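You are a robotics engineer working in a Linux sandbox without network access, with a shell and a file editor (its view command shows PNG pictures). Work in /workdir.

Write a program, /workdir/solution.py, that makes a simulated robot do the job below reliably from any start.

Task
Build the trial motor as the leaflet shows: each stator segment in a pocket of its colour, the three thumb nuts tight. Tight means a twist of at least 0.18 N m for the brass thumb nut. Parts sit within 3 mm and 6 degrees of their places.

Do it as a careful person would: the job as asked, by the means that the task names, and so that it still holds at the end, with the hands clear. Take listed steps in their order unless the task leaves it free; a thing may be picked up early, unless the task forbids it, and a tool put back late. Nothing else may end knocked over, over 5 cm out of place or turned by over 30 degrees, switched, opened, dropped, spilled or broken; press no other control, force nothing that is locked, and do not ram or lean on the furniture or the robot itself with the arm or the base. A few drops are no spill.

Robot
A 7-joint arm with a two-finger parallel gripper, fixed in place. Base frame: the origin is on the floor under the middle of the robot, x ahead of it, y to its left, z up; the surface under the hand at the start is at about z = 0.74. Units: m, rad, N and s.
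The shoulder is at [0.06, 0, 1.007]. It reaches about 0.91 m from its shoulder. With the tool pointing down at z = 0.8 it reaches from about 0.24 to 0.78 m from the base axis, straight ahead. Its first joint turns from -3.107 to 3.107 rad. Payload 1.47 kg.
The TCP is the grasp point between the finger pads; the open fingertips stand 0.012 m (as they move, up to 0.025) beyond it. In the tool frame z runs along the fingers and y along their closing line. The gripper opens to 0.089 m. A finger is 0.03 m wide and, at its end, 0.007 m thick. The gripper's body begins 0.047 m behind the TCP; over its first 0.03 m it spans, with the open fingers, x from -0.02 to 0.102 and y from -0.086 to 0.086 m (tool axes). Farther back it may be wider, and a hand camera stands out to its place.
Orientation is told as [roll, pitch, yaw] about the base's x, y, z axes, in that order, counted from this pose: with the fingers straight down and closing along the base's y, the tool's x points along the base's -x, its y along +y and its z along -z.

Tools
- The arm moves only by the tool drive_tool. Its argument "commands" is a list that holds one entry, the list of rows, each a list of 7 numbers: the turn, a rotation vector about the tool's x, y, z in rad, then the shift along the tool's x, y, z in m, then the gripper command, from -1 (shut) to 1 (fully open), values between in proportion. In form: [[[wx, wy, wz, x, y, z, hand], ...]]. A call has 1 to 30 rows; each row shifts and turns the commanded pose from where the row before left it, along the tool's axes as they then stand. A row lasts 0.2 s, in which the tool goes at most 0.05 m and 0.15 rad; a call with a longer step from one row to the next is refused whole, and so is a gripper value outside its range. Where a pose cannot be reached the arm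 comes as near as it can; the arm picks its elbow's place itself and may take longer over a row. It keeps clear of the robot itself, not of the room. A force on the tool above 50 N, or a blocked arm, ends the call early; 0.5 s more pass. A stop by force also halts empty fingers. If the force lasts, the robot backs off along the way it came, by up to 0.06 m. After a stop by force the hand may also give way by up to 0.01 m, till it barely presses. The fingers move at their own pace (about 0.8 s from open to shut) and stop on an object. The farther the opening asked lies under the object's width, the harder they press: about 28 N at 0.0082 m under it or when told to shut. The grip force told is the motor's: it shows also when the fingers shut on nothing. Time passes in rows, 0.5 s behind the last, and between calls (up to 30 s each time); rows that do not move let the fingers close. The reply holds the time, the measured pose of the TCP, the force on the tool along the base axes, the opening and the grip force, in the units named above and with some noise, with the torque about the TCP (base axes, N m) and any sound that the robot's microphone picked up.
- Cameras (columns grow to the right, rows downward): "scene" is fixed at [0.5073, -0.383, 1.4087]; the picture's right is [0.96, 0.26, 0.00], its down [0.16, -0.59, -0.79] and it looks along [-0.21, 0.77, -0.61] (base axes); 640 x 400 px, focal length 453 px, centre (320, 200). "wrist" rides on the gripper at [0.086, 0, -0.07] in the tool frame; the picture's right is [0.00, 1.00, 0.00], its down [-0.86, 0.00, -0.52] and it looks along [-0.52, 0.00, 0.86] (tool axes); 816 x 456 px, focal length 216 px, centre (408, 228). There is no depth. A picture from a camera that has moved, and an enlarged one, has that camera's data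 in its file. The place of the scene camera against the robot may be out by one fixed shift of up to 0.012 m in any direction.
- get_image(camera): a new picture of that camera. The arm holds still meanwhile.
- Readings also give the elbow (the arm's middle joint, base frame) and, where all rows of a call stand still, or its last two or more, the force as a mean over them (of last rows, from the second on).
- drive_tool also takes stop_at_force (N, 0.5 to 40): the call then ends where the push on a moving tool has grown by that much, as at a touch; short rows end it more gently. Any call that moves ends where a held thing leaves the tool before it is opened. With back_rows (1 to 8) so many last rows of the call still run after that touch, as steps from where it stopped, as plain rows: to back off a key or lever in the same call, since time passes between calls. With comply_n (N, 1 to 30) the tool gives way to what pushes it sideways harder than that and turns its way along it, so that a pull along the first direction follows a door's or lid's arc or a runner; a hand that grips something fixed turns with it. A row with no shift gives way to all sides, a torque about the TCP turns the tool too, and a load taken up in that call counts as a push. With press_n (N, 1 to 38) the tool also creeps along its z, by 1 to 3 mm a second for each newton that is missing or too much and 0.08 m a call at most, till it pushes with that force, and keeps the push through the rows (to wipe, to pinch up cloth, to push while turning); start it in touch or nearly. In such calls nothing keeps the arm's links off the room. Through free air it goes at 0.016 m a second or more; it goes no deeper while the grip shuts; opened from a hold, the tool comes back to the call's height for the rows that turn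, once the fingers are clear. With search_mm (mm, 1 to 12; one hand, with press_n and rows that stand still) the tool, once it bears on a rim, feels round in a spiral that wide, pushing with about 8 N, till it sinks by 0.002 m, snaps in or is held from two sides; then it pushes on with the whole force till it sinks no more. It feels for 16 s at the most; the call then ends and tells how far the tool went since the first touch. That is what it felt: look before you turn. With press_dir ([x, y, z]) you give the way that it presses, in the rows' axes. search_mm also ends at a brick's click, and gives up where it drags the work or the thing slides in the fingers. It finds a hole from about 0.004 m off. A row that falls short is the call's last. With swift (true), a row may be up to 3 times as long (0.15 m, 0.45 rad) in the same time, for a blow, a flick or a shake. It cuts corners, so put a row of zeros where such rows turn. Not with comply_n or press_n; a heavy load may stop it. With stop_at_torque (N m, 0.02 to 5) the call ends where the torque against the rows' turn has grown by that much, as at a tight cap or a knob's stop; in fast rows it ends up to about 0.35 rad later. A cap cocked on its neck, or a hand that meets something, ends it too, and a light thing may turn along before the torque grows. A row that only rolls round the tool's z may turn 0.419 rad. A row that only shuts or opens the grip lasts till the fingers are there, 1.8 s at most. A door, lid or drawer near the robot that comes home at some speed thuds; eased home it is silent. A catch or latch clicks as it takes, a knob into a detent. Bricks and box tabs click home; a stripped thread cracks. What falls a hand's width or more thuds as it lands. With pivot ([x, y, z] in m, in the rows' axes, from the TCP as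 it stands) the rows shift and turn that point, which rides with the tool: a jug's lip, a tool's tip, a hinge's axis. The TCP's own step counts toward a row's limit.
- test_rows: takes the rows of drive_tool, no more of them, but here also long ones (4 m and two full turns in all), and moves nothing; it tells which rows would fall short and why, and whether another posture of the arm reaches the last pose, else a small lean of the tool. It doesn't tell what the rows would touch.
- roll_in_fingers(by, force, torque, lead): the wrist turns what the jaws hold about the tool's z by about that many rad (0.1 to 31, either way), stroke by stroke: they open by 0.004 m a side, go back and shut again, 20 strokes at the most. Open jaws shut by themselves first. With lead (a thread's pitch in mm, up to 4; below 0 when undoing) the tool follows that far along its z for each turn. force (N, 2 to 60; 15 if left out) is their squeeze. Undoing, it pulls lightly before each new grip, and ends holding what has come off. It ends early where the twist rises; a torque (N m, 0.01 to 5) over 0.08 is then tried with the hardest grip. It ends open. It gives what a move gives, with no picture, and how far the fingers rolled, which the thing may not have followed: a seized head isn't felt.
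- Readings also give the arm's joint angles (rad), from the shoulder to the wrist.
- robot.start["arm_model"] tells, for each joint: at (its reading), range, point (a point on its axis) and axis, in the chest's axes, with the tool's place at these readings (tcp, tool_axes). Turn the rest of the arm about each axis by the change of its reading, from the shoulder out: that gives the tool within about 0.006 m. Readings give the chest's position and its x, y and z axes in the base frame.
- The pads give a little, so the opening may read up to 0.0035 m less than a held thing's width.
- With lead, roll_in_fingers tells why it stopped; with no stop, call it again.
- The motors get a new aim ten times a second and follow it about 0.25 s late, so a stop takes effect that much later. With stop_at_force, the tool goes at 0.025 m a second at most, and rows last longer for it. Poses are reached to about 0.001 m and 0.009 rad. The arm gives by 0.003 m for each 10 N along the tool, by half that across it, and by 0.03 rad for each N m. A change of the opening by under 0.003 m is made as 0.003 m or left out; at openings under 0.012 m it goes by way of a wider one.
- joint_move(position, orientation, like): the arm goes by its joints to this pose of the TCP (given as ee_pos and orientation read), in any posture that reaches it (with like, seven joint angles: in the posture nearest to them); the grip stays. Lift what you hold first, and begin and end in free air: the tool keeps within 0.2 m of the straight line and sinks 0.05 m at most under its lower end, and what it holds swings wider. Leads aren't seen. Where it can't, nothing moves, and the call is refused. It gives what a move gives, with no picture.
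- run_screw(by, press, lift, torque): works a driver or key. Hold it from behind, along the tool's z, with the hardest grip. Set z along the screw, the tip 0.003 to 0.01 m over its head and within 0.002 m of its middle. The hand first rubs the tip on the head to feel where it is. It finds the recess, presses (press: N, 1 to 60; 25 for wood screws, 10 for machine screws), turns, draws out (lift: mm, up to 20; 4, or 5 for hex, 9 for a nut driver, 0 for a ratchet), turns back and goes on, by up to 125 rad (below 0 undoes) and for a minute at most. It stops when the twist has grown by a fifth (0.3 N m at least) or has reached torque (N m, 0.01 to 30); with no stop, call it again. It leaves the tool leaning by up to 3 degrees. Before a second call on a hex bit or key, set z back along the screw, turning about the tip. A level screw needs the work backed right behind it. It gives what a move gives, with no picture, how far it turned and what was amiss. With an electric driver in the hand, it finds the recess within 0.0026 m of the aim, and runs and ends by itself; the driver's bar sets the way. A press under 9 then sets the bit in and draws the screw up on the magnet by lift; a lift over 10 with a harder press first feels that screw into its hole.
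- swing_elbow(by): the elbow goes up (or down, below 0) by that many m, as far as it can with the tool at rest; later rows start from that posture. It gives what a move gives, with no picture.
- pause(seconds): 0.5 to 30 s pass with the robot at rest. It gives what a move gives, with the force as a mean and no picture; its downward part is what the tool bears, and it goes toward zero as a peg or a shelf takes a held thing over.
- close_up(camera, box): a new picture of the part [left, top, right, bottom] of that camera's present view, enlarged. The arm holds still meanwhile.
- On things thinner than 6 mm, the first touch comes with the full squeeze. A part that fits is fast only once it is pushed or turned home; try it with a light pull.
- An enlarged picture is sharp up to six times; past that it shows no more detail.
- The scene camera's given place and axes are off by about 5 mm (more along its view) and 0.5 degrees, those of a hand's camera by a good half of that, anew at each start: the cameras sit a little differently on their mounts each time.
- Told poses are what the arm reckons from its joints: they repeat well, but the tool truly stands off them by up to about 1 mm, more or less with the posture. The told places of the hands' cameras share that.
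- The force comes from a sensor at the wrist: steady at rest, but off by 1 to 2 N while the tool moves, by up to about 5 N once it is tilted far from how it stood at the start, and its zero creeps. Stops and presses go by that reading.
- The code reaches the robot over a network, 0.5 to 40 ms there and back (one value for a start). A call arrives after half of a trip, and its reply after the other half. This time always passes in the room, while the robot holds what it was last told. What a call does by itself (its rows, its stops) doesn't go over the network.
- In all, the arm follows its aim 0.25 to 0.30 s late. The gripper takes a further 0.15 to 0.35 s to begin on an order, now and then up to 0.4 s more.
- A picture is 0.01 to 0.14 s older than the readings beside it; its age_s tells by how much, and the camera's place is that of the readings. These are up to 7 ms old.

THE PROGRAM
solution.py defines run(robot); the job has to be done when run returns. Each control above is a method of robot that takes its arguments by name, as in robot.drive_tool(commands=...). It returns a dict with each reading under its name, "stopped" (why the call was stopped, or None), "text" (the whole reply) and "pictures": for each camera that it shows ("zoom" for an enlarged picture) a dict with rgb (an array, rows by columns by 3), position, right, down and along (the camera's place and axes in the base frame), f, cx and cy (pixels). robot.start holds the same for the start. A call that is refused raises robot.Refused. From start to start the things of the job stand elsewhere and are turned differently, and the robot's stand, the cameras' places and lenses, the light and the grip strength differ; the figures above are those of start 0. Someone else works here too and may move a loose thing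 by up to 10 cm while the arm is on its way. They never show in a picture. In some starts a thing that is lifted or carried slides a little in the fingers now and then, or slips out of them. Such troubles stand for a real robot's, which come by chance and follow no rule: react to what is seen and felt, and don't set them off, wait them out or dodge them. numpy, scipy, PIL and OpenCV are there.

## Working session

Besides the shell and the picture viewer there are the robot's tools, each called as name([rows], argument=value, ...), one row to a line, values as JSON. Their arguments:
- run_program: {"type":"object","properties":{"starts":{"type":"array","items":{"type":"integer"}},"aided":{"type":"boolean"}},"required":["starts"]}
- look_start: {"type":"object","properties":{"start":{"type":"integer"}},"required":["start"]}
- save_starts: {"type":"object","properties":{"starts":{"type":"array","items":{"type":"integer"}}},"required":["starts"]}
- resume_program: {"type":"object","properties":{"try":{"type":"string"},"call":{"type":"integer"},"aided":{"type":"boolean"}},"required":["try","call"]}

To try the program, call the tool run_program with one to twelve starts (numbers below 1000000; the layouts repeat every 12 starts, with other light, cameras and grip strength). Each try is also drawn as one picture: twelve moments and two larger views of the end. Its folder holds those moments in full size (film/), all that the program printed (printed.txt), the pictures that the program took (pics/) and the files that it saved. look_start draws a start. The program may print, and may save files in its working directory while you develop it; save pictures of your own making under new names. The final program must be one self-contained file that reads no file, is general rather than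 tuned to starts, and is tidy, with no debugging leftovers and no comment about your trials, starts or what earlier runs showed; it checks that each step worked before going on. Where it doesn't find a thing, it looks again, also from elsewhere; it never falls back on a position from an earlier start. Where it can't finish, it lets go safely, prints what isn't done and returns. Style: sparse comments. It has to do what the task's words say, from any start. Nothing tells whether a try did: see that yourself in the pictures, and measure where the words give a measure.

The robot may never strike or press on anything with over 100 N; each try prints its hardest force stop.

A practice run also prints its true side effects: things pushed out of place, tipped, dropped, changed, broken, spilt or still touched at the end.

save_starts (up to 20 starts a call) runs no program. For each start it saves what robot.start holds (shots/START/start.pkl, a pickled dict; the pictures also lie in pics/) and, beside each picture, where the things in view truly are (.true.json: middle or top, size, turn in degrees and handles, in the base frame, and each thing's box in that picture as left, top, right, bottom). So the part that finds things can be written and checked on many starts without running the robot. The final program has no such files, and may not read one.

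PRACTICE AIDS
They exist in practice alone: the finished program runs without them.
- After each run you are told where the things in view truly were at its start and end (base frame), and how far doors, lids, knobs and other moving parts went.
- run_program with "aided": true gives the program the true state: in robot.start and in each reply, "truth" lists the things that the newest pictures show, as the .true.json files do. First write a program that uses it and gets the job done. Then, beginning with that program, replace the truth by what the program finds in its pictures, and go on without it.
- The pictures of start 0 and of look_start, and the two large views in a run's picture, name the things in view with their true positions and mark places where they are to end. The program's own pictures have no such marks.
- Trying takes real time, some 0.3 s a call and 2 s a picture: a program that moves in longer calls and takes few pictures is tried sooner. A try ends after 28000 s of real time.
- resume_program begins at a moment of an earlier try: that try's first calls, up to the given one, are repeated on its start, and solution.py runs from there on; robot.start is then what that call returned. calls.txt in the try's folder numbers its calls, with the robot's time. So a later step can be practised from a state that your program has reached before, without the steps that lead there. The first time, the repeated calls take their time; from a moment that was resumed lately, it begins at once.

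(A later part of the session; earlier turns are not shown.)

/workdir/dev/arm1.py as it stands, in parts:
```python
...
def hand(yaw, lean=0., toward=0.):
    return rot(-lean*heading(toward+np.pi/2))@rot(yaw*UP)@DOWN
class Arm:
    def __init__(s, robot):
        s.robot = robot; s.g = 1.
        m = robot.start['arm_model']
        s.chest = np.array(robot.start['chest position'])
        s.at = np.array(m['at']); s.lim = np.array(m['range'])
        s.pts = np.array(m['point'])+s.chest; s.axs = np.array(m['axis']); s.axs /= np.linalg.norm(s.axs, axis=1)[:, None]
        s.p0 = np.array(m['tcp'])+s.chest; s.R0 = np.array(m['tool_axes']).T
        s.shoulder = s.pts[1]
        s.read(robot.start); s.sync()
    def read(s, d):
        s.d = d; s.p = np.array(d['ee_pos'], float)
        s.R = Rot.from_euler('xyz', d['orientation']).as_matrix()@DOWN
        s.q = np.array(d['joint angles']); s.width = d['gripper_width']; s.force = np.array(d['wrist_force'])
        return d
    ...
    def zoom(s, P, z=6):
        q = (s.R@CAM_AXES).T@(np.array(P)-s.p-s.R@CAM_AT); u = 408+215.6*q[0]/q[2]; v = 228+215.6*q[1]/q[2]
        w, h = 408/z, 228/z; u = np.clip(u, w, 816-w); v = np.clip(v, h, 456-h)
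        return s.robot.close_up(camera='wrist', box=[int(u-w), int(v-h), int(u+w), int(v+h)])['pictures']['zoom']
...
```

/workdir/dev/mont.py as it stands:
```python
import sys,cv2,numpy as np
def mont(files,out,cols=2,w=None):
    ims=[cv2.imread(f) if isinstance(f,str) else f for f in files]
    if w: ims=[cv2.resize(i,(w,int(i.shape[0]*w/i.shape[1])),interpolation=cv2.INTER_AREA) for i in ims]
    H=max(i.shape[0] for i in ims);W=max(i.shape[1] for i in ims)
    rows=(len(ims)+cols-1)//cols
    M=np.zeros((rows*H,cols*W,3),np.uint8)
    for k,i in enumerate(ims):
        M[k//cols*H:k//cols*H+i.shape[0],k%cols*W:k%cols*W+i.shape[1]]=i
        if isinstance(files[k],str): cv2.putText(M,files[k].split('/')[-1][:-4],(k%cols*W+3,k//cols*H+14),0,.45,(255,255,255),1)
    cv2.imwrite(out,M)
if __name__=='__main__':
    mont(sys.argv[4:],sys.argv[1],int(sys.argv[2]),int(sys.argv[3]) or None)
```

View /workdir/v/a.png

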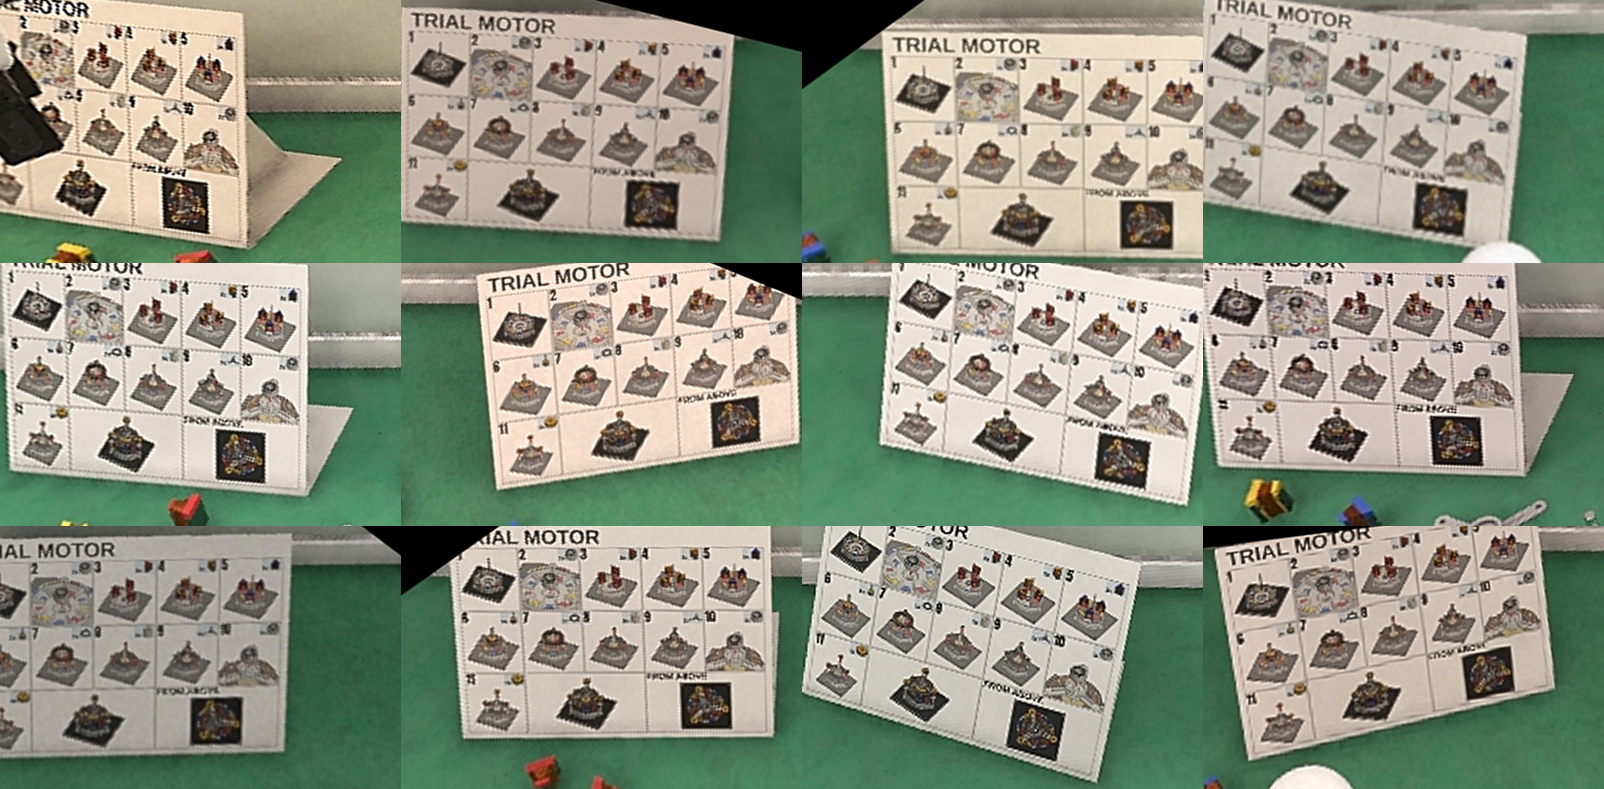

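```bash
cd /workdir; mkdir -p src; cat > src/a_head.py <<'EOF'
"""Builds the trial motor step by step as its leaflet shows, guided by the wrist camera and by touch."""
from dataclasses import dataclass

import cv2
import numpy as np
from scipy.ndimage import gaussian_filter1d
from scipy.optimize import least_squares
from scipy.spatial.transform import Rotation

MM = 1e-3
TAU = 2 * np.pi
EX, EY, UP = np.eye(3)
FLAT = np.array([1., 1., 0.])
DOWN = np.diag([-1., 1., -1.])
TABLE_GUESS = .74
CAMERA_AT = np.array([.086, 0., -.07])


class Trouble(Exception):
    """A step did not work out."""


def rot(v):
    return Rotation.from_rotvec(np.asarray(v, float)).as_matrix()


def rotvec(R):
    return Rotation.from_matrix(R).as_rotvec()


def norm(v):
    return np.linalg.norm(v, axis=-1)


def unit(v):
    return v / np.maximum(norm(v), 1e-12)[..., None]


def wrap(a, period=TAU):
    return (a + period / 2) % period - period / 2


def heading(a):
    return np.stack([np.cos(a), np.sin(a), np.zeros_like(a, float)], -1)


def bearing_of(v):
    return np.arctan2(v[1], v[0])


@dataclass
class Pose:
    p: np.ndarray
    R: np.ndarray

    def __matmul__(self, other):
        return Pose(self.p + self.R @ other.p, self.R @ other.R)

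    def __call__(self, points):
        return np.asarray(points) @ self.R.T + self.p

    def __add__(self, shift):
        return Pose(self.p + shift, self.R)

    def inv(self):
        return Pose(-self.R.T @ self.p, self.R.T)

    @property
    def yaw(self):
        return bearing_of(self.R[:, 0])

    @property
    def tilt(self):
        return np.arccos(min(1., abs(self.R[2, 2])))


def upright(p, yaw=0.):
    return Pose(np.array(p, float), rot(yaw * UP))


EOF
cat > src/b_shapes.py <<'EOF'
# ---------------------------------------------------------------- outlines of the parts
# An outline has a row for each edge sample: point, tangent, outward direction, and the mix of
# (red, green, blue, chroma) that is higher inside than outside; all zero takes either sense.

ANY = np.zeros(4)
LIGHT = np.array([.4, .2, .4, 0.])
GREY = np.array([.9, -.6, .4, -.5])
VIVID = np.array([0., 0., 0., 1.])
BRASS = np.array([1., 0., -.8, 0.])
PAINT = {'red': np.array([.8, -1., .2, 0.]), 'yellow': np.array([.4, .5, -.9, 0.]),
         'blue': np.array([-.5, -.4, .9, 0.])}
STUD_RADIUS = .066
POCKET_RADIUS = .0405
THIRDS = np.arange(3) * TAU / 3
LEAFLET_WIDTH, LEAFLET_LENGTH, LEAFLET_SLOPE = .42, .297, np.radians(62)


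def samples(P, T, N, mix):
    return np.hstack([np.broadcast_to(x, (len(P), x.shape[-1])) for x in (P, T, N, mix)])


def line(a, b, outward, mix, step=1.6):
    a, b = np.array(a) * MM, np.array(b) * MM
    n = max(2, round(norm(b - a) / step / MM))
    return samples(a + np.outer((np.arange(n) + .7) / (n + .4), b - a), unit(b - a), np.array(outward, float), mix)


def polygon(corners, z, mix, step=1.6):
    c = np.c_[corners, np.full(len(corners), z)]
    return np.vstack([line(a, b, unit(np.cross(b - a, UP)), mix, step) for a, b in zip(c, np.roll(c, -1, 0))])


def arc(r, z, mix, n=36, about=0., half=np.pi, x=0.):
    a = about + half * ((np.arange(n) + .5) * 2 / n - 1)
    return samples((r * heading(a) + [x, 0, z]) * MM, heading(a + TAU / 4), heading(a), mix)


def flanks(r, z0, z1, eye, mix, step=1.6):
    off = np.arccos(min(1., r * MM / max(norm(eye[:2]), 1e-6)))
    out = [heading(bearing_of(eye) + s * off) for s in (-1, 1)]
    return [line(r * d + z0 * UP, r * d + z1 * UP, d, mix, step) for d in out] if off > .9 else []


def turned(rows, a):
    out = rows.copy()
    out[:, :9] = (rows[:, :9].reshape(-1, 3) @ rot(a * UP).T).reshape(-1, 9)
    return out


def unhidden(rows, eye, r, top):
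    """Drops the samples that lie behind a cylinder round the part's axis."""
    P = rows[:, :3]
    d = (eye - P) * (np.maximum(top * MM - P[:, 2], 0) / np.maximum(eye[2] - P[:, 2], 1e-6))[:, None]
    t = np.clip(-(P * d * FLAT).sum(1) / np.maximum((d * d * FLAT).sum(1), 1e-12), 0, 1)
    return rows[(norm((P + t[:, None] * d) * FLAT) > r * MM) | (P[:, 2] >= top * MM)]


def half_width(y):
    return 13.25 + .364 * y


def segment_outline(colour):
    mix = PAINT[colour]
    caps = [[(-half_width(a), a), (half_width(a), a), (half_width(b), b), (-half_width(b), b)]
            for a, b in ((5.2, 15), (-15, -10.5))]
    tops = [polygon(c, 44, mix) for c in caps]

    def outline(eye):
        rows = list(tops)
        for s in (-1, 1):
            if (eye - [s * .01325, 0, 0]) @ [s * .94, -.342, 0] > .3 * norm(eye - .04 * UP):
                for a, b in ((7, 15), (-15, -12.2)):
                    for z, m in ((36, mix), (0, ANY)):
                        rows.append(line([s * half_width(a), a, z], [s * half_width(b), b, z], -UP, m))
                for y, out in ((6.7, 1), (-12, -1)):
                    rows.append(line([s * half_width(y), y, 2], [s * half_width(y), y, 35], out * EY, mix, 4))
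        return np.vstack(rows)
    return outline


def bearing_outline(eye):
    return np.vstack([arc(13.1, 16, -LIGHT, 48), arc(8.8, 16, LIGHT, 28),
                      arc(15.8, 15.8, GREY, 20, bearing_of(-eye), 1.5)])


def spacer_outline(eye):
    near, steep = bearing_of(eye), norm(eye[:2]) < .012
    rows = [arc(7.4, 15.6, LIGHT, 22, near + np.pi, 1.5), arc(3.6, 14.7, -LIGHT, 8, near + np.pi, 1.2),
            arc(7.45, 15.6 if steep else .4, LIGHT, 22, near, 1.4)]
    return np.vstack(rows + flanks(7.5, 1, 15, eye, LIGHT, 2.5))


def nut_outline(eye):
    near = bearing_of(eye)
    return np.vstack([arc(13.1, 14.6, BRASS, 30, near + np.pi, 1.6), arc(12.6, 15, BRASS, 22, near, 1.4),
                      arc(3.3, 14.8, -BRASS, 14)])


def rotor_outline(eye):
    disc = unhidden(arc(22.8, 46, BRASS, 64), eye, 7, 118)
    over = min(110., 46 + 15 * max(eye[2] - .046, .01) / max(norm(eye[:2]), .01))
    return np.vstack([disc, arc(5.8, 117.3, ANY, 10, bearing_of(-eye), 1.5)]
                     + flanks(6, 47, over, eye, -BRASS, max(2., (over - 46) / 8)))


def lying_rotor_outline(eye):
    rows = flanks(24, 17, 45, eye, ANY, 3) + flanks(6, 56, 116, eye, ANY, 4) + flanks(6, 1, 9, eye, ANY, 3)
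    rows += [arc(r, z, ANY, n, bearing_of(eye), 1.3) for r, z, n in ((24, 16, 14), (24, 46, 14), (6, 118, 5))]
    return np.vstack(rows)


def ring_outline(eye):
    third = [arc(r, 12, s * BRASS, 6, 0, .85) for r, s in ((34, -1), (37, 1), (40, -1), (43, 1), (46, -1), (49, 1))]
    third += [turned(arc(3.2, 17, np.array([0., 1., -.3, 0.]), 6, x=41.5), TAU / 6),
              arc(8.5, 4, np.array([0., -1., 0., 0.]), 16, 0, 2., 66), arc(3.6, 4, ANY, 8, x=66)]
    return unhidden(np.vstack([turned(np.vstack(third), a) for a in THIRDS]), eye, 52, 12)


def shield_outline(eye):
    arm = np.vstack([arc(9.7, 7, GREY, 14, 0, 2., 66), arc(3.5, 7, -LIGHT, 10, x=66)]
                    + [line([28, 8 * s, 6], [56, 8 * s, 6], s * EY, GREY, 5) for s in (-1, 1)])
    rows = unhidden(np.vstack([turned(arm, a) for a in THIRDS]), eye, 21, 18)
    return np.vstack([rows, arc(20.8, 17.6, GREY, 14, bearing_of(-eye), 1.3),
                      arc(16.4, 17, -LIGHT, 16, bearing_of(-eye), 1.3)])


def stand_outline(eye):
    return np.vstack([arc(20, 36, LIGHT, 30, bearing_of(-eye), 1.6), arc(6.6, 35, -LIGHT, 12, bearing_of(-eye), 1.4)])


RIM_MARKS = np.vstack([turned(polygon([(57.6, -10), (62.6, -10), (62.6, 10), (57.6, 10)], 44, VIVID, 4), k * TAU / 9)
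                       for k in range(9)])
FLOOR_MARKS = np.vstack([turned(polygon([(36, -7), (50, -7), (50, 7), (36, 7)], 28.3, VIVID, 5), k * TAU / 9)
                         for k in range(9)])


def housing_outline(eye):
    P = FLOOR_MARKS[:, :3]
    at_rim = P + (eye - P) * (.044 - P[:, 2:]) / (eye[2] - P[:, 2:])
    clear = (norm(at_rim[:, :2]) < .055) & (norm((at_rim - P)[:, :2]) < .009)
    return np.vstack([RIM_MARKS, FLOOR_MARKS[clear], arc(63.7, 43.7, LIGHT, 40, bearing_of(-eye), 1.4)])


def leaflet_outline(eye):
    w, up = LEAFLET_WIDTH / MM / 2, LEAFLET_LENGTH / MM * np.array([0, np.cos(LEAFLET_SLOPE), np.sin(LEAFLET_SLOPE)])
    return np.vstack([line(-w * EX, w * EX, -EY, GREY, 12)]
                     + [line(s * w * EX, s * w * EX + .4 * up, s * EX, GREY, 12) for s in (-1, 1)])


EOF
cat > src/c_view.py <<'EOF'
# ---------------------------------------------------------------- pictures

class View:
    """A picture with its camera, corrected for the mount's error and the colour cast."""

    def __init__(self, pic, mount=np.zeros(6), gain=1., screens=()):
        rgb = pic['rgb'].astype(np.float32) * np.float32(gain)
        self.img = np.dstack([rgb, np.ptp(rgb, axis=2)])
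        self.size = np.array(rgb.shape[1::-1])
        self.f, self.c = pic['f'], np.array([pic['cx'], pic['cy']]) - .5
        u, _, v = np.linalg.svd(np.array([pic['right'], pic['down'], pic['along']]).T)
        self.told = Pose(np.array(pic['position'], float), u @ v)
        self.screens = screens
        self.remount(mount)

    def remount(self, mount):
        self.cam = self.told @ Pose(mount[:3], rot(mount[3:6]))
        self.eye = self.cam.p

    def project(self, P):
        q = (P - self.eye) @ self.cam.R
        return self.f * q[..., :2] / np.maximum(q[..., 2:], 1e-3) + self.c

    def at_height(self, uv, z):
        uv = np.asarray(uv, float)
        d = np.concatenate([(uv - self.c) / self.f, np.ones(uv.shape[:-1] + (1,))], -1) @ self.cam.R.T
        return self.eye + d * (z - self.eye[2]) / np.minimum(d[..., 2:], -.05)

    def pixel(self, P):
        return max((P - self.eye) @ self.cam.R[:, 2], .02) / self.f

    def colours(self, uv, img=None):
        m = uv.reshape(-1, uv.shape[-2], 2).astype(np.float32)
        out = cv2.remap(self.img if img is None else img, m, None, cv2.INTER_LINEAR, borderMode=cv2.BORDER_REPLICATE)
        return out.reshape(*uv.shape[:-1], -1)

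    def shows(self, P, margin=3):
        """Which points lie in the picture and not behind the hand."""
        uv = self.project(P)
        ok = ((uv > margin) & (uv < self.size - 1 - margin)).all(-1)
        for frame, lo, hi in self.screens:
            e = frame(self.eye)
            d = frame(P) - e + 1e-12
            a, b = (lo - e) / d, (hi - e) / d
            enter, leave = np.minimum(a, b).max(-1), np.maximum(a, b).min(-1)
            ok &= (enter > leave) | (enter > 1) | (leave < 0)
        return ok

    def place(self, outline, pose):
        rows = outline(pose.inv()(self.eye))
        P = pose(rows[:, :3])
        uv = self.project(P)
        t = unit(self.project(P + 1e-4 * rows[:, 3:6] @ pose.R.T) - uv)
        n = t[:, ::-1] * [1, -1]
        n *= np.sign(((self.project(P + 1e-4 * rows[:, 6:9] @ pose.R.T) - uv) * n).sum(1) + 1e-12)[:, None]
        return rows, P, uv, n

    def search(self, outline, poses, span, step):
        """Coarse match: slides each pose over a square of the table plane and gives the best."""
        g = np.arange(-span, span + step / 2, step)
        shifts = np.stack(np.meshgrid(g, g, [0.]), -1).reshape(-1, 3)
        gap = max(1.2, .8 * step / self.pixel(poses[0].p))
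        img = cv2.GaussianBlur(self.img, (0, 0), gap / 2) if gap > 2 else self.img
        best = (-1., poses[0])
        for pose in poses:
            rows, P, uv, n = self.place(outline, pose)
            keep = np.flatnonzero(self.shows(P))[::1 + len(P) // 130]
            if len(keep) < 8:
                continue
            at, mix = self.project(P[keep] + shifts[:, None]), rows[keep, 9:]
            d = self.colours(at - gap * n[keep], img) - self.colours(at + gap * n[keep], img)
            score = np.tanh(contrast(d, mix) / 30).sum(1) / max(len(keep), .6 * min(len(P), 130))
            if score.max() > best[0]:
                best = (score.max(), pose + shifts[score.argmax()])
        return best

    def edges(self, outline, pose, reach):
        """Finds the picture's edge across each visible sample."""
        rows, P, uv, n = self.place(outline, pose)
        total, keep = len(P), self.shows(P)
        rows, uv, n = rows[keep], uv[keep], n[keep]
        if len(uv) < 8:
            return None
        reach = max(1.5, reach / self.pixel(pose.p))
        s = np.arange(-np.ceil(reach) - 3, np.ceil(reach) + 3.1, .5)
        across = uv[:, None] + s[:, None] * n[:, None]
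        profile = sum(self.colours(across + k * (n[:, ::-1] * [1, -1])[:, None]) for k in (-1.2, 0, 1.2)) / 3
        drop = -6 * gaussian_filter1d(profile, 1.8, axis=1, order=1, mode='nearest')
        force = contrast(drop.transpose(1, 0, 2), rows[:, 9:]).T
        peak = (force >= np.roll(force, 1, 1)) & (force > np.roll(force, -1, 1)) & (force > 7) & (abs(s) <= reach)
        i = (peak * np.sqrt(abs(force)) * np.exp(-(s / reach) ** 2)).argmax(1).clip(1, len(s) - 2)
        k = np.arange(len(i))
        a, b, c = force[k, i - 1], force[k, i], force[k, i + 1]
        offset = s[i] + .25 * np.clip((a - c) / np.minimum(a - 2 * b + c, -1e-6), -2, 2)
        ok = peak[k, i]
        return rows[ok, :3], (uv + offset[:, None] * n)[ok], n[ok], max(len(uv), .45 * total)


def contrast(d, mix):
    signed = (d * mix).sum(-1)
    return signed if mix.any(1).all() else np.where(mix.any(1), signed, .6 * norm(d[..., :3]))


def refine(views, outline, pose, slack, reaches=(2.5, 1.2, .7), frame=np.eye(3)):
    """Fits a pose to the edges; slack is how far it may stray along and about the axes of frame."""
    start, x, slack, score = pose, np.zeros(6), np.array(slack, float), 0.
    for reach in reaches:
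        found = [(v, e) for v in views for e in [v.edges(outline, pose, reach * MM)] if e and len(e[0]) > 5]
        if not found:
            return 0., pose
        for _ in range(4):
            H, g, hits = np.eye(6), -x, 0
            for view, (P, uv, n, _) in found:
                W = pose(P)
                q = (W - view.eye) @ view.cam.R
                miss = ((uv - view.project(W)) * n).sum(1)
                grad = np.c_[n, -(n * q[:, :2]).sum(1) / q[:, 2]] * (view.f / q[:, 2:]) @ view.cam.R.T
                J = np.hstack([grad @ frame, np.cross(W - pose.p, grad) @ frame]) * slack
                fine = max(.7, .25 * MM / view.pixel(pose.p))
                scale = max(.6 * fine, reach * MM / view.pixel(pose.p) / 3.5)
                w = 1 / (1 + (miss / scale) ** 2) ** 2 / fine ** 2
                H, g = H + J.T @ (J * w[:, None]), g + J.T @ (w * miss)
                hits += (abs(miss) < 1.3 * fine).sum()
            x = x + np.linalg.solve(H, g)
            pose = Pose(start.p + frame @ (x * slack)[:3], rot(frame @ (x * slack)[3:]) @ start.R)
        score = hits / sum(e[3] for _, e in found)
    return score, pose


def classify(img):
    r, g, b, chroma = np.moveaxis(img, -1, 0)
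    top = np.maximum(np.maximum(r, g), b)
    green = (g > 1.18 * r) & (g > 1.08 * b)
    warm = (r > 60) & (r > .98 * g) & (g - b > .15 * r)
    return {'table': green,
            'red': (r > 60) & (g < .52 * r) & (abs(g - b) < .15 * r),
            'blue': (b > 60) & (b > 1.45 * r) & (b > 1.2 * g),
            'yellow': warm & (g > .58 * r) & (g - b > .26 * r),
            'copper': warm & (g < .62 * r),
            'pale': ~green & (chroma < .24 * top) & (top > 105),
            'neutral': ~green & (chroma < .24 * top + 6)}


def blobs(view, mask, z):
    """Gives the middle, the deepest point and the length of each patch, taken to lie at height z."""
    out = []
    for contour in cv2.findContours(mask.astype(np.uint8), cv2.RETR_LIST, cv2.CHAIN_APPROX_NONE)[0]:
        if len(contour) < 10 or cv2.contourArea(contour, True) > -12:
            continue
        P = view.at_height(contour[:, 0], z)
        (x, y), r = cv2.minEnclosingCircle(P[:, :2].astype(np.float32) * 1000)
        corner = contour[:, 0].min(0) - 1
        filled = np.zeros((np.ptp(contour[:, 0], axis=0) + 3)[::-1], np.uint8)
        cv2.drawContours(filled, [contour - corner], 0, 1, -1)
        deepest = cv2.minMaxLoc(cv2.distanceTransform(filled, cv2.DIST_L2, 5))[3] + corner
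        out.append((np.array([x * MM, y * MM, z]), view.at_height(deepest, z), 2 * r * MM))
    return out


@dataclass
class Kind:
    """How a sort of part looks and how much room it takes."""
    name: str
    outline: object
    masks: tuple
    face: float
    lengths: tuple
    span: float
    turns: np.ndarray
    radius: float
    height: float
    good: float = .62


ROUND = np.zeros(1)
KINDS = {k.name: k for k in [
    Kind('housing', housing_outline, ('pale',), .044, (.09, .2), .012, np.radians(np.arange(0, 40, 4)), .066, .108, .5),
    Kind('ring', ring_outline, ('copper',), .012, (.06, .11), .004, np.radians(np.arange(0, 120, 3)), .052, .017, .5),
    Kind('shield', shield_outline, ('pale',), .016, (.07, .18), .008, np.radians(np.arange(0, 120, 3)), .021, .018, .5),
    Kind('stand', stand_outline, ('pale',), .036, (.035, .08), .014, ROUND, .02, .036),
    Kind('rotor', rotor_outline, ('yellow',), .046, (.034, .07), .01, ROUND, .024, .118, .55),
    *[Kind(c, segment_outline(c), (c,), .044, (.024, .075), .018, np.radians(np.arange(0, 360, 10)), .02, .044, .55)
      for c in PAINT],
    Kind('bearing', bearing_outline, ('pale', 'neutral'), .016, (.014, .045), .006, ROUND, .016, .016),
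    Kind('nut', nut_outline, ('yellow',), .015, (.02, .045), .008, ROUND, .013, .015),
    Kind('spacer', spacer_outline, ('pale',), .012, (.011, .04), .006, ROUND, .0075, .016)]}
ON_TABLE = (.004, .004, .0003, .001, .001, .2)


@dataclass(eq=False)
class Part:
    kind: Kind
    pose: Pose
    score: float = 1.
    slant: float = 0.


def match(view, kind, p, span):
    step = max(1.5 * MM, span / 8)
    rough, pose = view.search(kind.outline, [upright(p, a) for a in kind.turns], span, step)
    if rough < .2:
        return Part(kind, pose, 0.)
    score, pose = refine([view], kind.outline, pose, ON_TABLE)
    return Part(kind, pose, score, norm(unit(pose.p - view.eye)[:2]))


def detect(view, table, names, near=None, within=np.inf):
    """Finds the upright parts of the named kinds in one picture."""
    masks, found = classify(view.img), []
    for kind in (KINDS[n] for n in names):
        tried = []
        for mask in kind.masks:
            for middle, deepest, length in blobs(view, masks[mask], table + kind.face):
                p = (deepest if kind.name in ('housing', 'shield') else middle) * FLAT + table * UP
                if not kind.lengths[0] < length < kind.lengths[1] or any(norm(p - t) < kind.span / 2 for t in tried):
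                    continue
                if near is None or norm((p - near)[:2]) < within:
                    tried.append(p)
                    found.append(match(view, kind, p, kind.span))
    return [f for f in found if f.score > f.kind.good]


EOF
cat > dev/lib.py <<'EOF'
import glob, json, pickle, sys, time
SRC=''.join(open(f).read() for f in sorted(glob.glob('/workdir/src/[a-y]_*.py')))
open('/tmp/alllib.py','w').write(SRC)
exec(compile(SRC,'/tmp/alllib.py','exec'))
np.set_printoptions(suppress=True,precision=2,linewidth=170)
def load(f):
    d=json.load(open(f[:-4]+'.json')); d={k:(np.array(v) if isinstance(v,list) else v) for k,v in d.items()}
    d['rgb']=cv2.imread(f)[...,::-1].copy(); return d
def overlay(view,items,scale=1,label=True):
    im=cv2.resize(np.clip(view.img[...,2::-1],0,255).astype(np.uint8),None,fx=scale,fy=scale,interpolation=cv2.INTER_CUBIC)
    for it in items:
        outline,pose,text=(it.kind.outline,it.pose,'%s %.2f'%(it.kind.name,it.score)) if isinstance(it,Part) else it
        rows,P,uv,n=view.place(outline,pose)
        for u,s in zip((uv+.5)*scale-.5,view.shows(P)):
            if abs(u).max()<9999: cv2.circle(im,(int(round(u[0])),int(round(u[1]))),0 if scale<2 else 1,(255,255,0) if s else (255,0,255),-1)
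        u=view.project(pose.p)*scale
        if label and abs(u).max()<9999: cv2.putText(im,text,(int(u[0])-20,int(u[1])+25),0,.42,(255,255,255),1)
    return im
from mont import mont
def truth(s): return json.load(open(f'/workdir/shots/{s%12}/pics/000_scene.true.json'))['things']
EOF
cat > dev/t1.py <<'EOF'
from lib import *
ims=[]
for s in map(int,sys.argv[1:]):
    fs=sorted(glob.glob(f'../runs/007_start{s}/pics/*zoom.png'))[:7]
    v=View(load(fs[3])); m=classify(v.img)['table']; med=np.median(v.img[m][:,:3],0); gain=np.array([75,135,95])/med
    out=[];t=time.time()
    for f in fs:
        v=View(load(f),gain=gain); parts=detect(v,.74,KINDS,np.array([.06,0,0]),.95)
        out+=parts
        if parts: ims.append(overlay(v,parts))
    print(s,med,'%.1fs'%(time.time()-t),' '.join('%s%d'%(p.kind.name[:3],p.score*100) for p in sorted(out,key=lambda p:p.kind.name)))
mont(ims[:6],'../v/a.png',2)
EOF
cd dev; python3 t1.py 17 13 14 16 18 19 20 21
```

```text
17 [ 68. 127.  93.] 4.2s bea69 bea62 bea100 bea98 bea100 bea100 blu63 blu62 blu77 blu64 blu100 hou80 nut78 nut71 nut66 nut68 red88 red87 red75 red84 red98 red97 red90 rin85 rin78 shi55 spa83 spa65 spa100 spa100 spa100 spa98 spa100 spa100 sta66 yel79 yel85 yel61 yel88 yel92
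13 [ 64. 114.  82.] 5.2s bea95 bea94 bea98 bea94 blu59 blu61 blu60 blu62 blu63 nut80 nut72 nut66 nut65 nut66 red80 red89 red60 red57 rin60 rot100 rot90 spa100 spa100 spa100 spa98 spa92 spa100 spa65 spa62 yel67 yel74 yel68 yel71 yel76 yel84
14 [ 64. 110.  81.] 5.9s bea100 bea100 bea100 bea100 blu82 blu82 blu78 blu78 blu70 blu92 nut66 nut66 nut66 nut66 nut66 red74 red59 red76 red91 red72 red83 rin61 rin52 rin50 rot85 shi51 spa100 spa98 spa100 spa100 spa76 spa100 spa100 spa100 spa72 sta66 yel62 yel75 yel93 yel66 yel72 yel64 yel73 yel88
16 [ 84. 142.  98.] 4.2s bea100 bea100 bea100 blu80 blu80 blu80 blu55 blu75 blu90 blu76 blu74 blu77 hou51 nut63 red66 red64 red71 red78 rin66 rin55 rot100 spa100 spa100 spa100 spa92 spa100 spa64 spa62 yel72 yel70 yel70 yel85 yel78 yel88
18 [ 84. 147. 105.] 5.7s bea100 bea100 bea100 bea100 bea87 blu66 blu58 blu71 blu62 blu71 blu71 hou93 nut71 nut72 nut71 nut72 nut69 nut65 red78 red78 red73 red68 red66 red70 red85 red84 rin87 rin91 shi77 spa79 spa90 spa100 spa100 spa73 spa100 spa100 spa62 spa65 sta83 yel69 yel69 yel86 yel92 yel92 yel64 yel72 yel62 yel58
19 [ 77. 126.  84.] 5.2s bea100 bea94 bea100 blu77 blu79 blu83 blu72 blu69 blu78 blu78 blu87 hou74 nut66 nut66 red94 red61 red56 red84 red84 red91 red94 rin84 rin74 rin74 rot87 spa65 spa100 spa100 spa100 spa62 spa100 spa100 sta66 yel64 yel76 yel76 yel82 yel82 yel76
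20 [ 70. 124.  86.] 5.5s bea100 bea100 bea100 bea100 blu92 blu58 blu95 blu85 blu85 blu76 blu82 blu82 hou82 nut63 nut66 nut66 nut66 nut66 red74 red69 red71 red72 red92 red96 red86 rin85 rin78 rin70 rot100 rot84 rot97 spa100 spa100 spa100 spa100 spa76 spa97 spa67 spa62 spa65 yel86 yel84 yel70 yel89 yel100 yel100
21 [ 91. 152. 105.] 4.5s bea100 bea98 bea100 bea100 bea100 blu55 blu84 blu84 blu85 blu87 blu78 blu82 blu57 blu80 blu86 blu76 blu77 hou94 nut66 nut66 red56 red68 red86 red80 rin87 rin84 rot87 shi65 spa98 spa100 spa87 spa73 spa100 spa100 spa65 spa67 spa62 yel59 yel58 yel61 yel59 yel61 yel58
```

View /workdir/v/a.png

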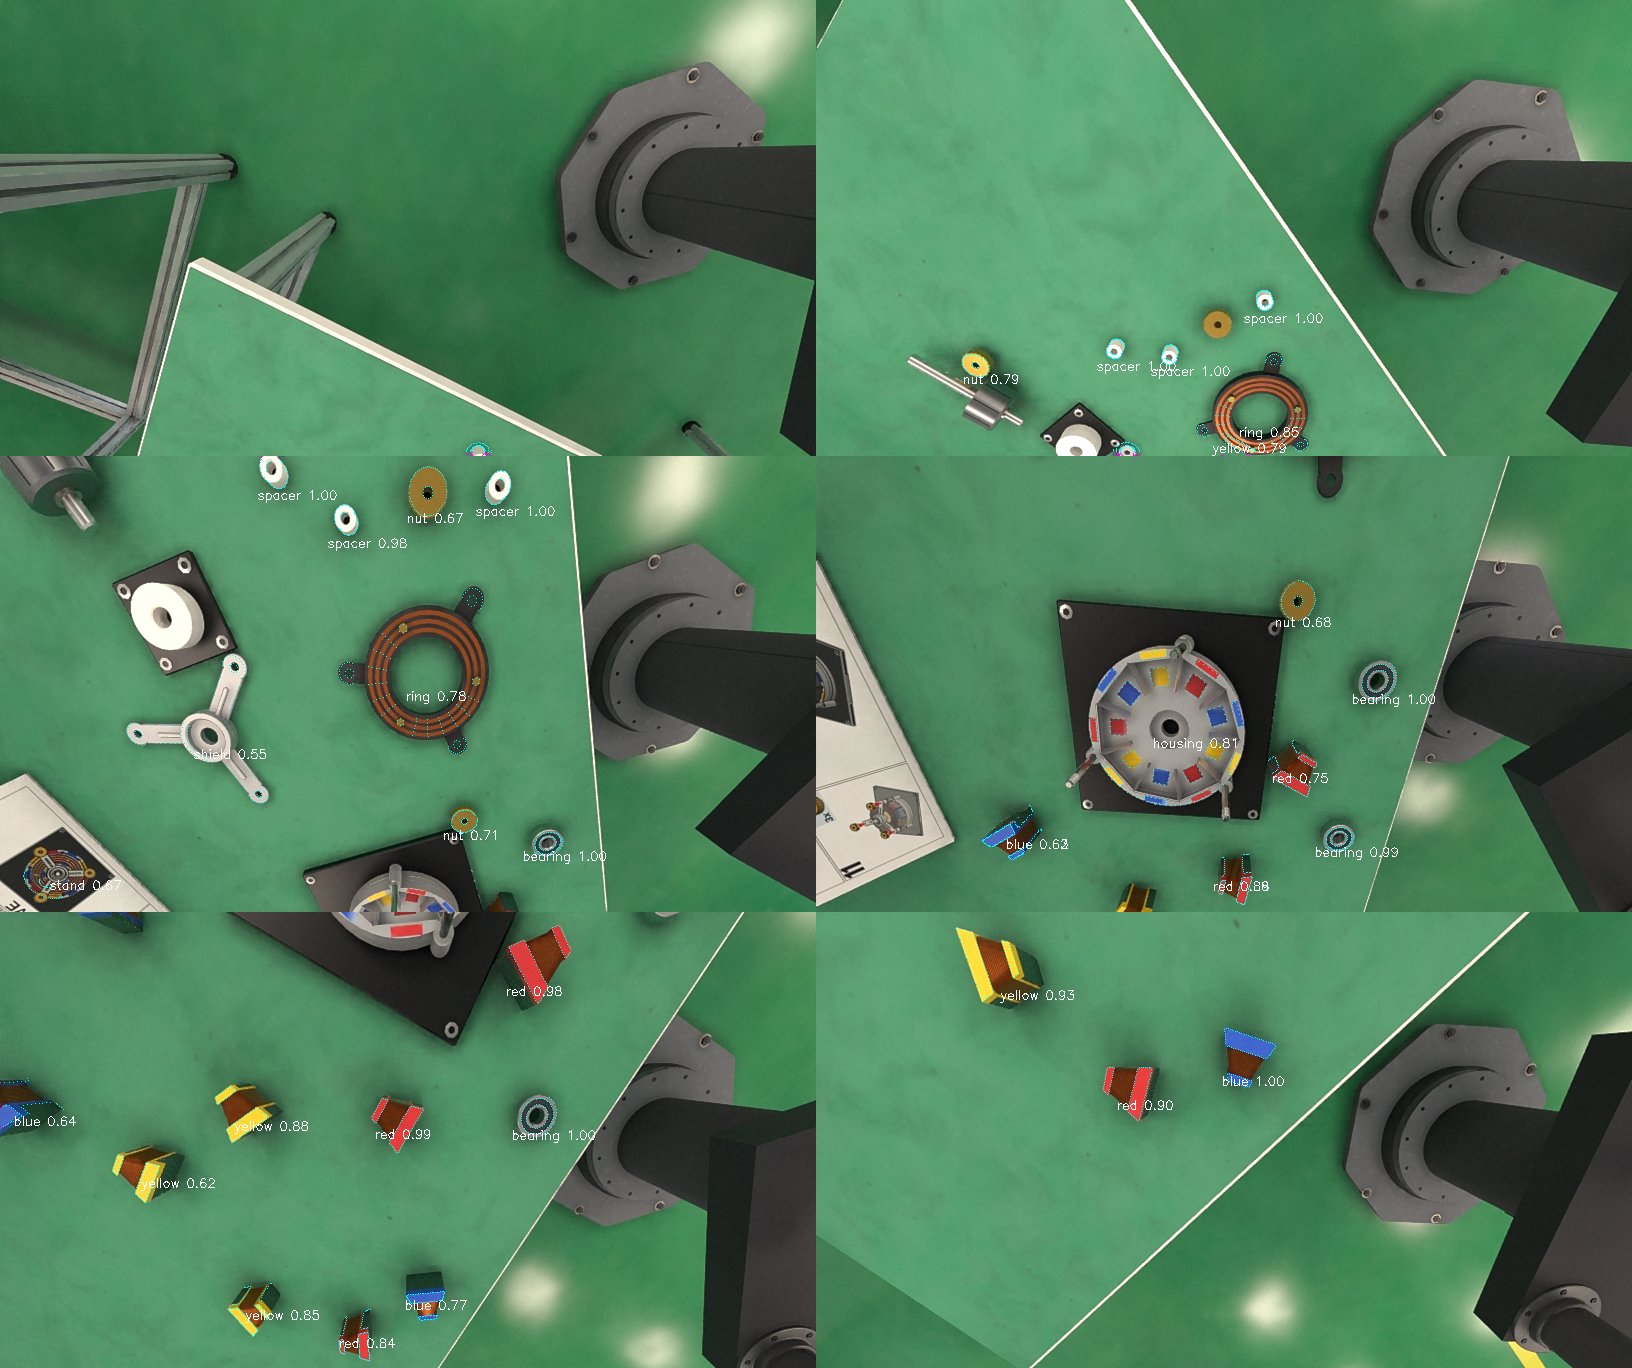

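```bash
cd /workdir; ls; wc -l src/* dev/*.py
```

```text
dev
pics
runs
shots
solution.py
src
start0
v
   80 src/a_head.py
  149 src/b_shapes.py
  222 src/c_view.py
   78 dev/arm1.py
   33 dev/ba1.py
   33 dev/ba2.py
   54 dev/base0.py
   20 dev/e1.py
   21 dev/e2.py
   23 dev/e3.py
   12 dev/e4.py
   17 dev/leaf.py
   20 dev/lib.py
    8 dev/m1.py
    8 dev/m2.py
   22 dev/m3.py
   13 dev/mont.py
   17 dev/reach.py
   12 dev/t1.py
   82 dev/vis0.py
  924 total
```

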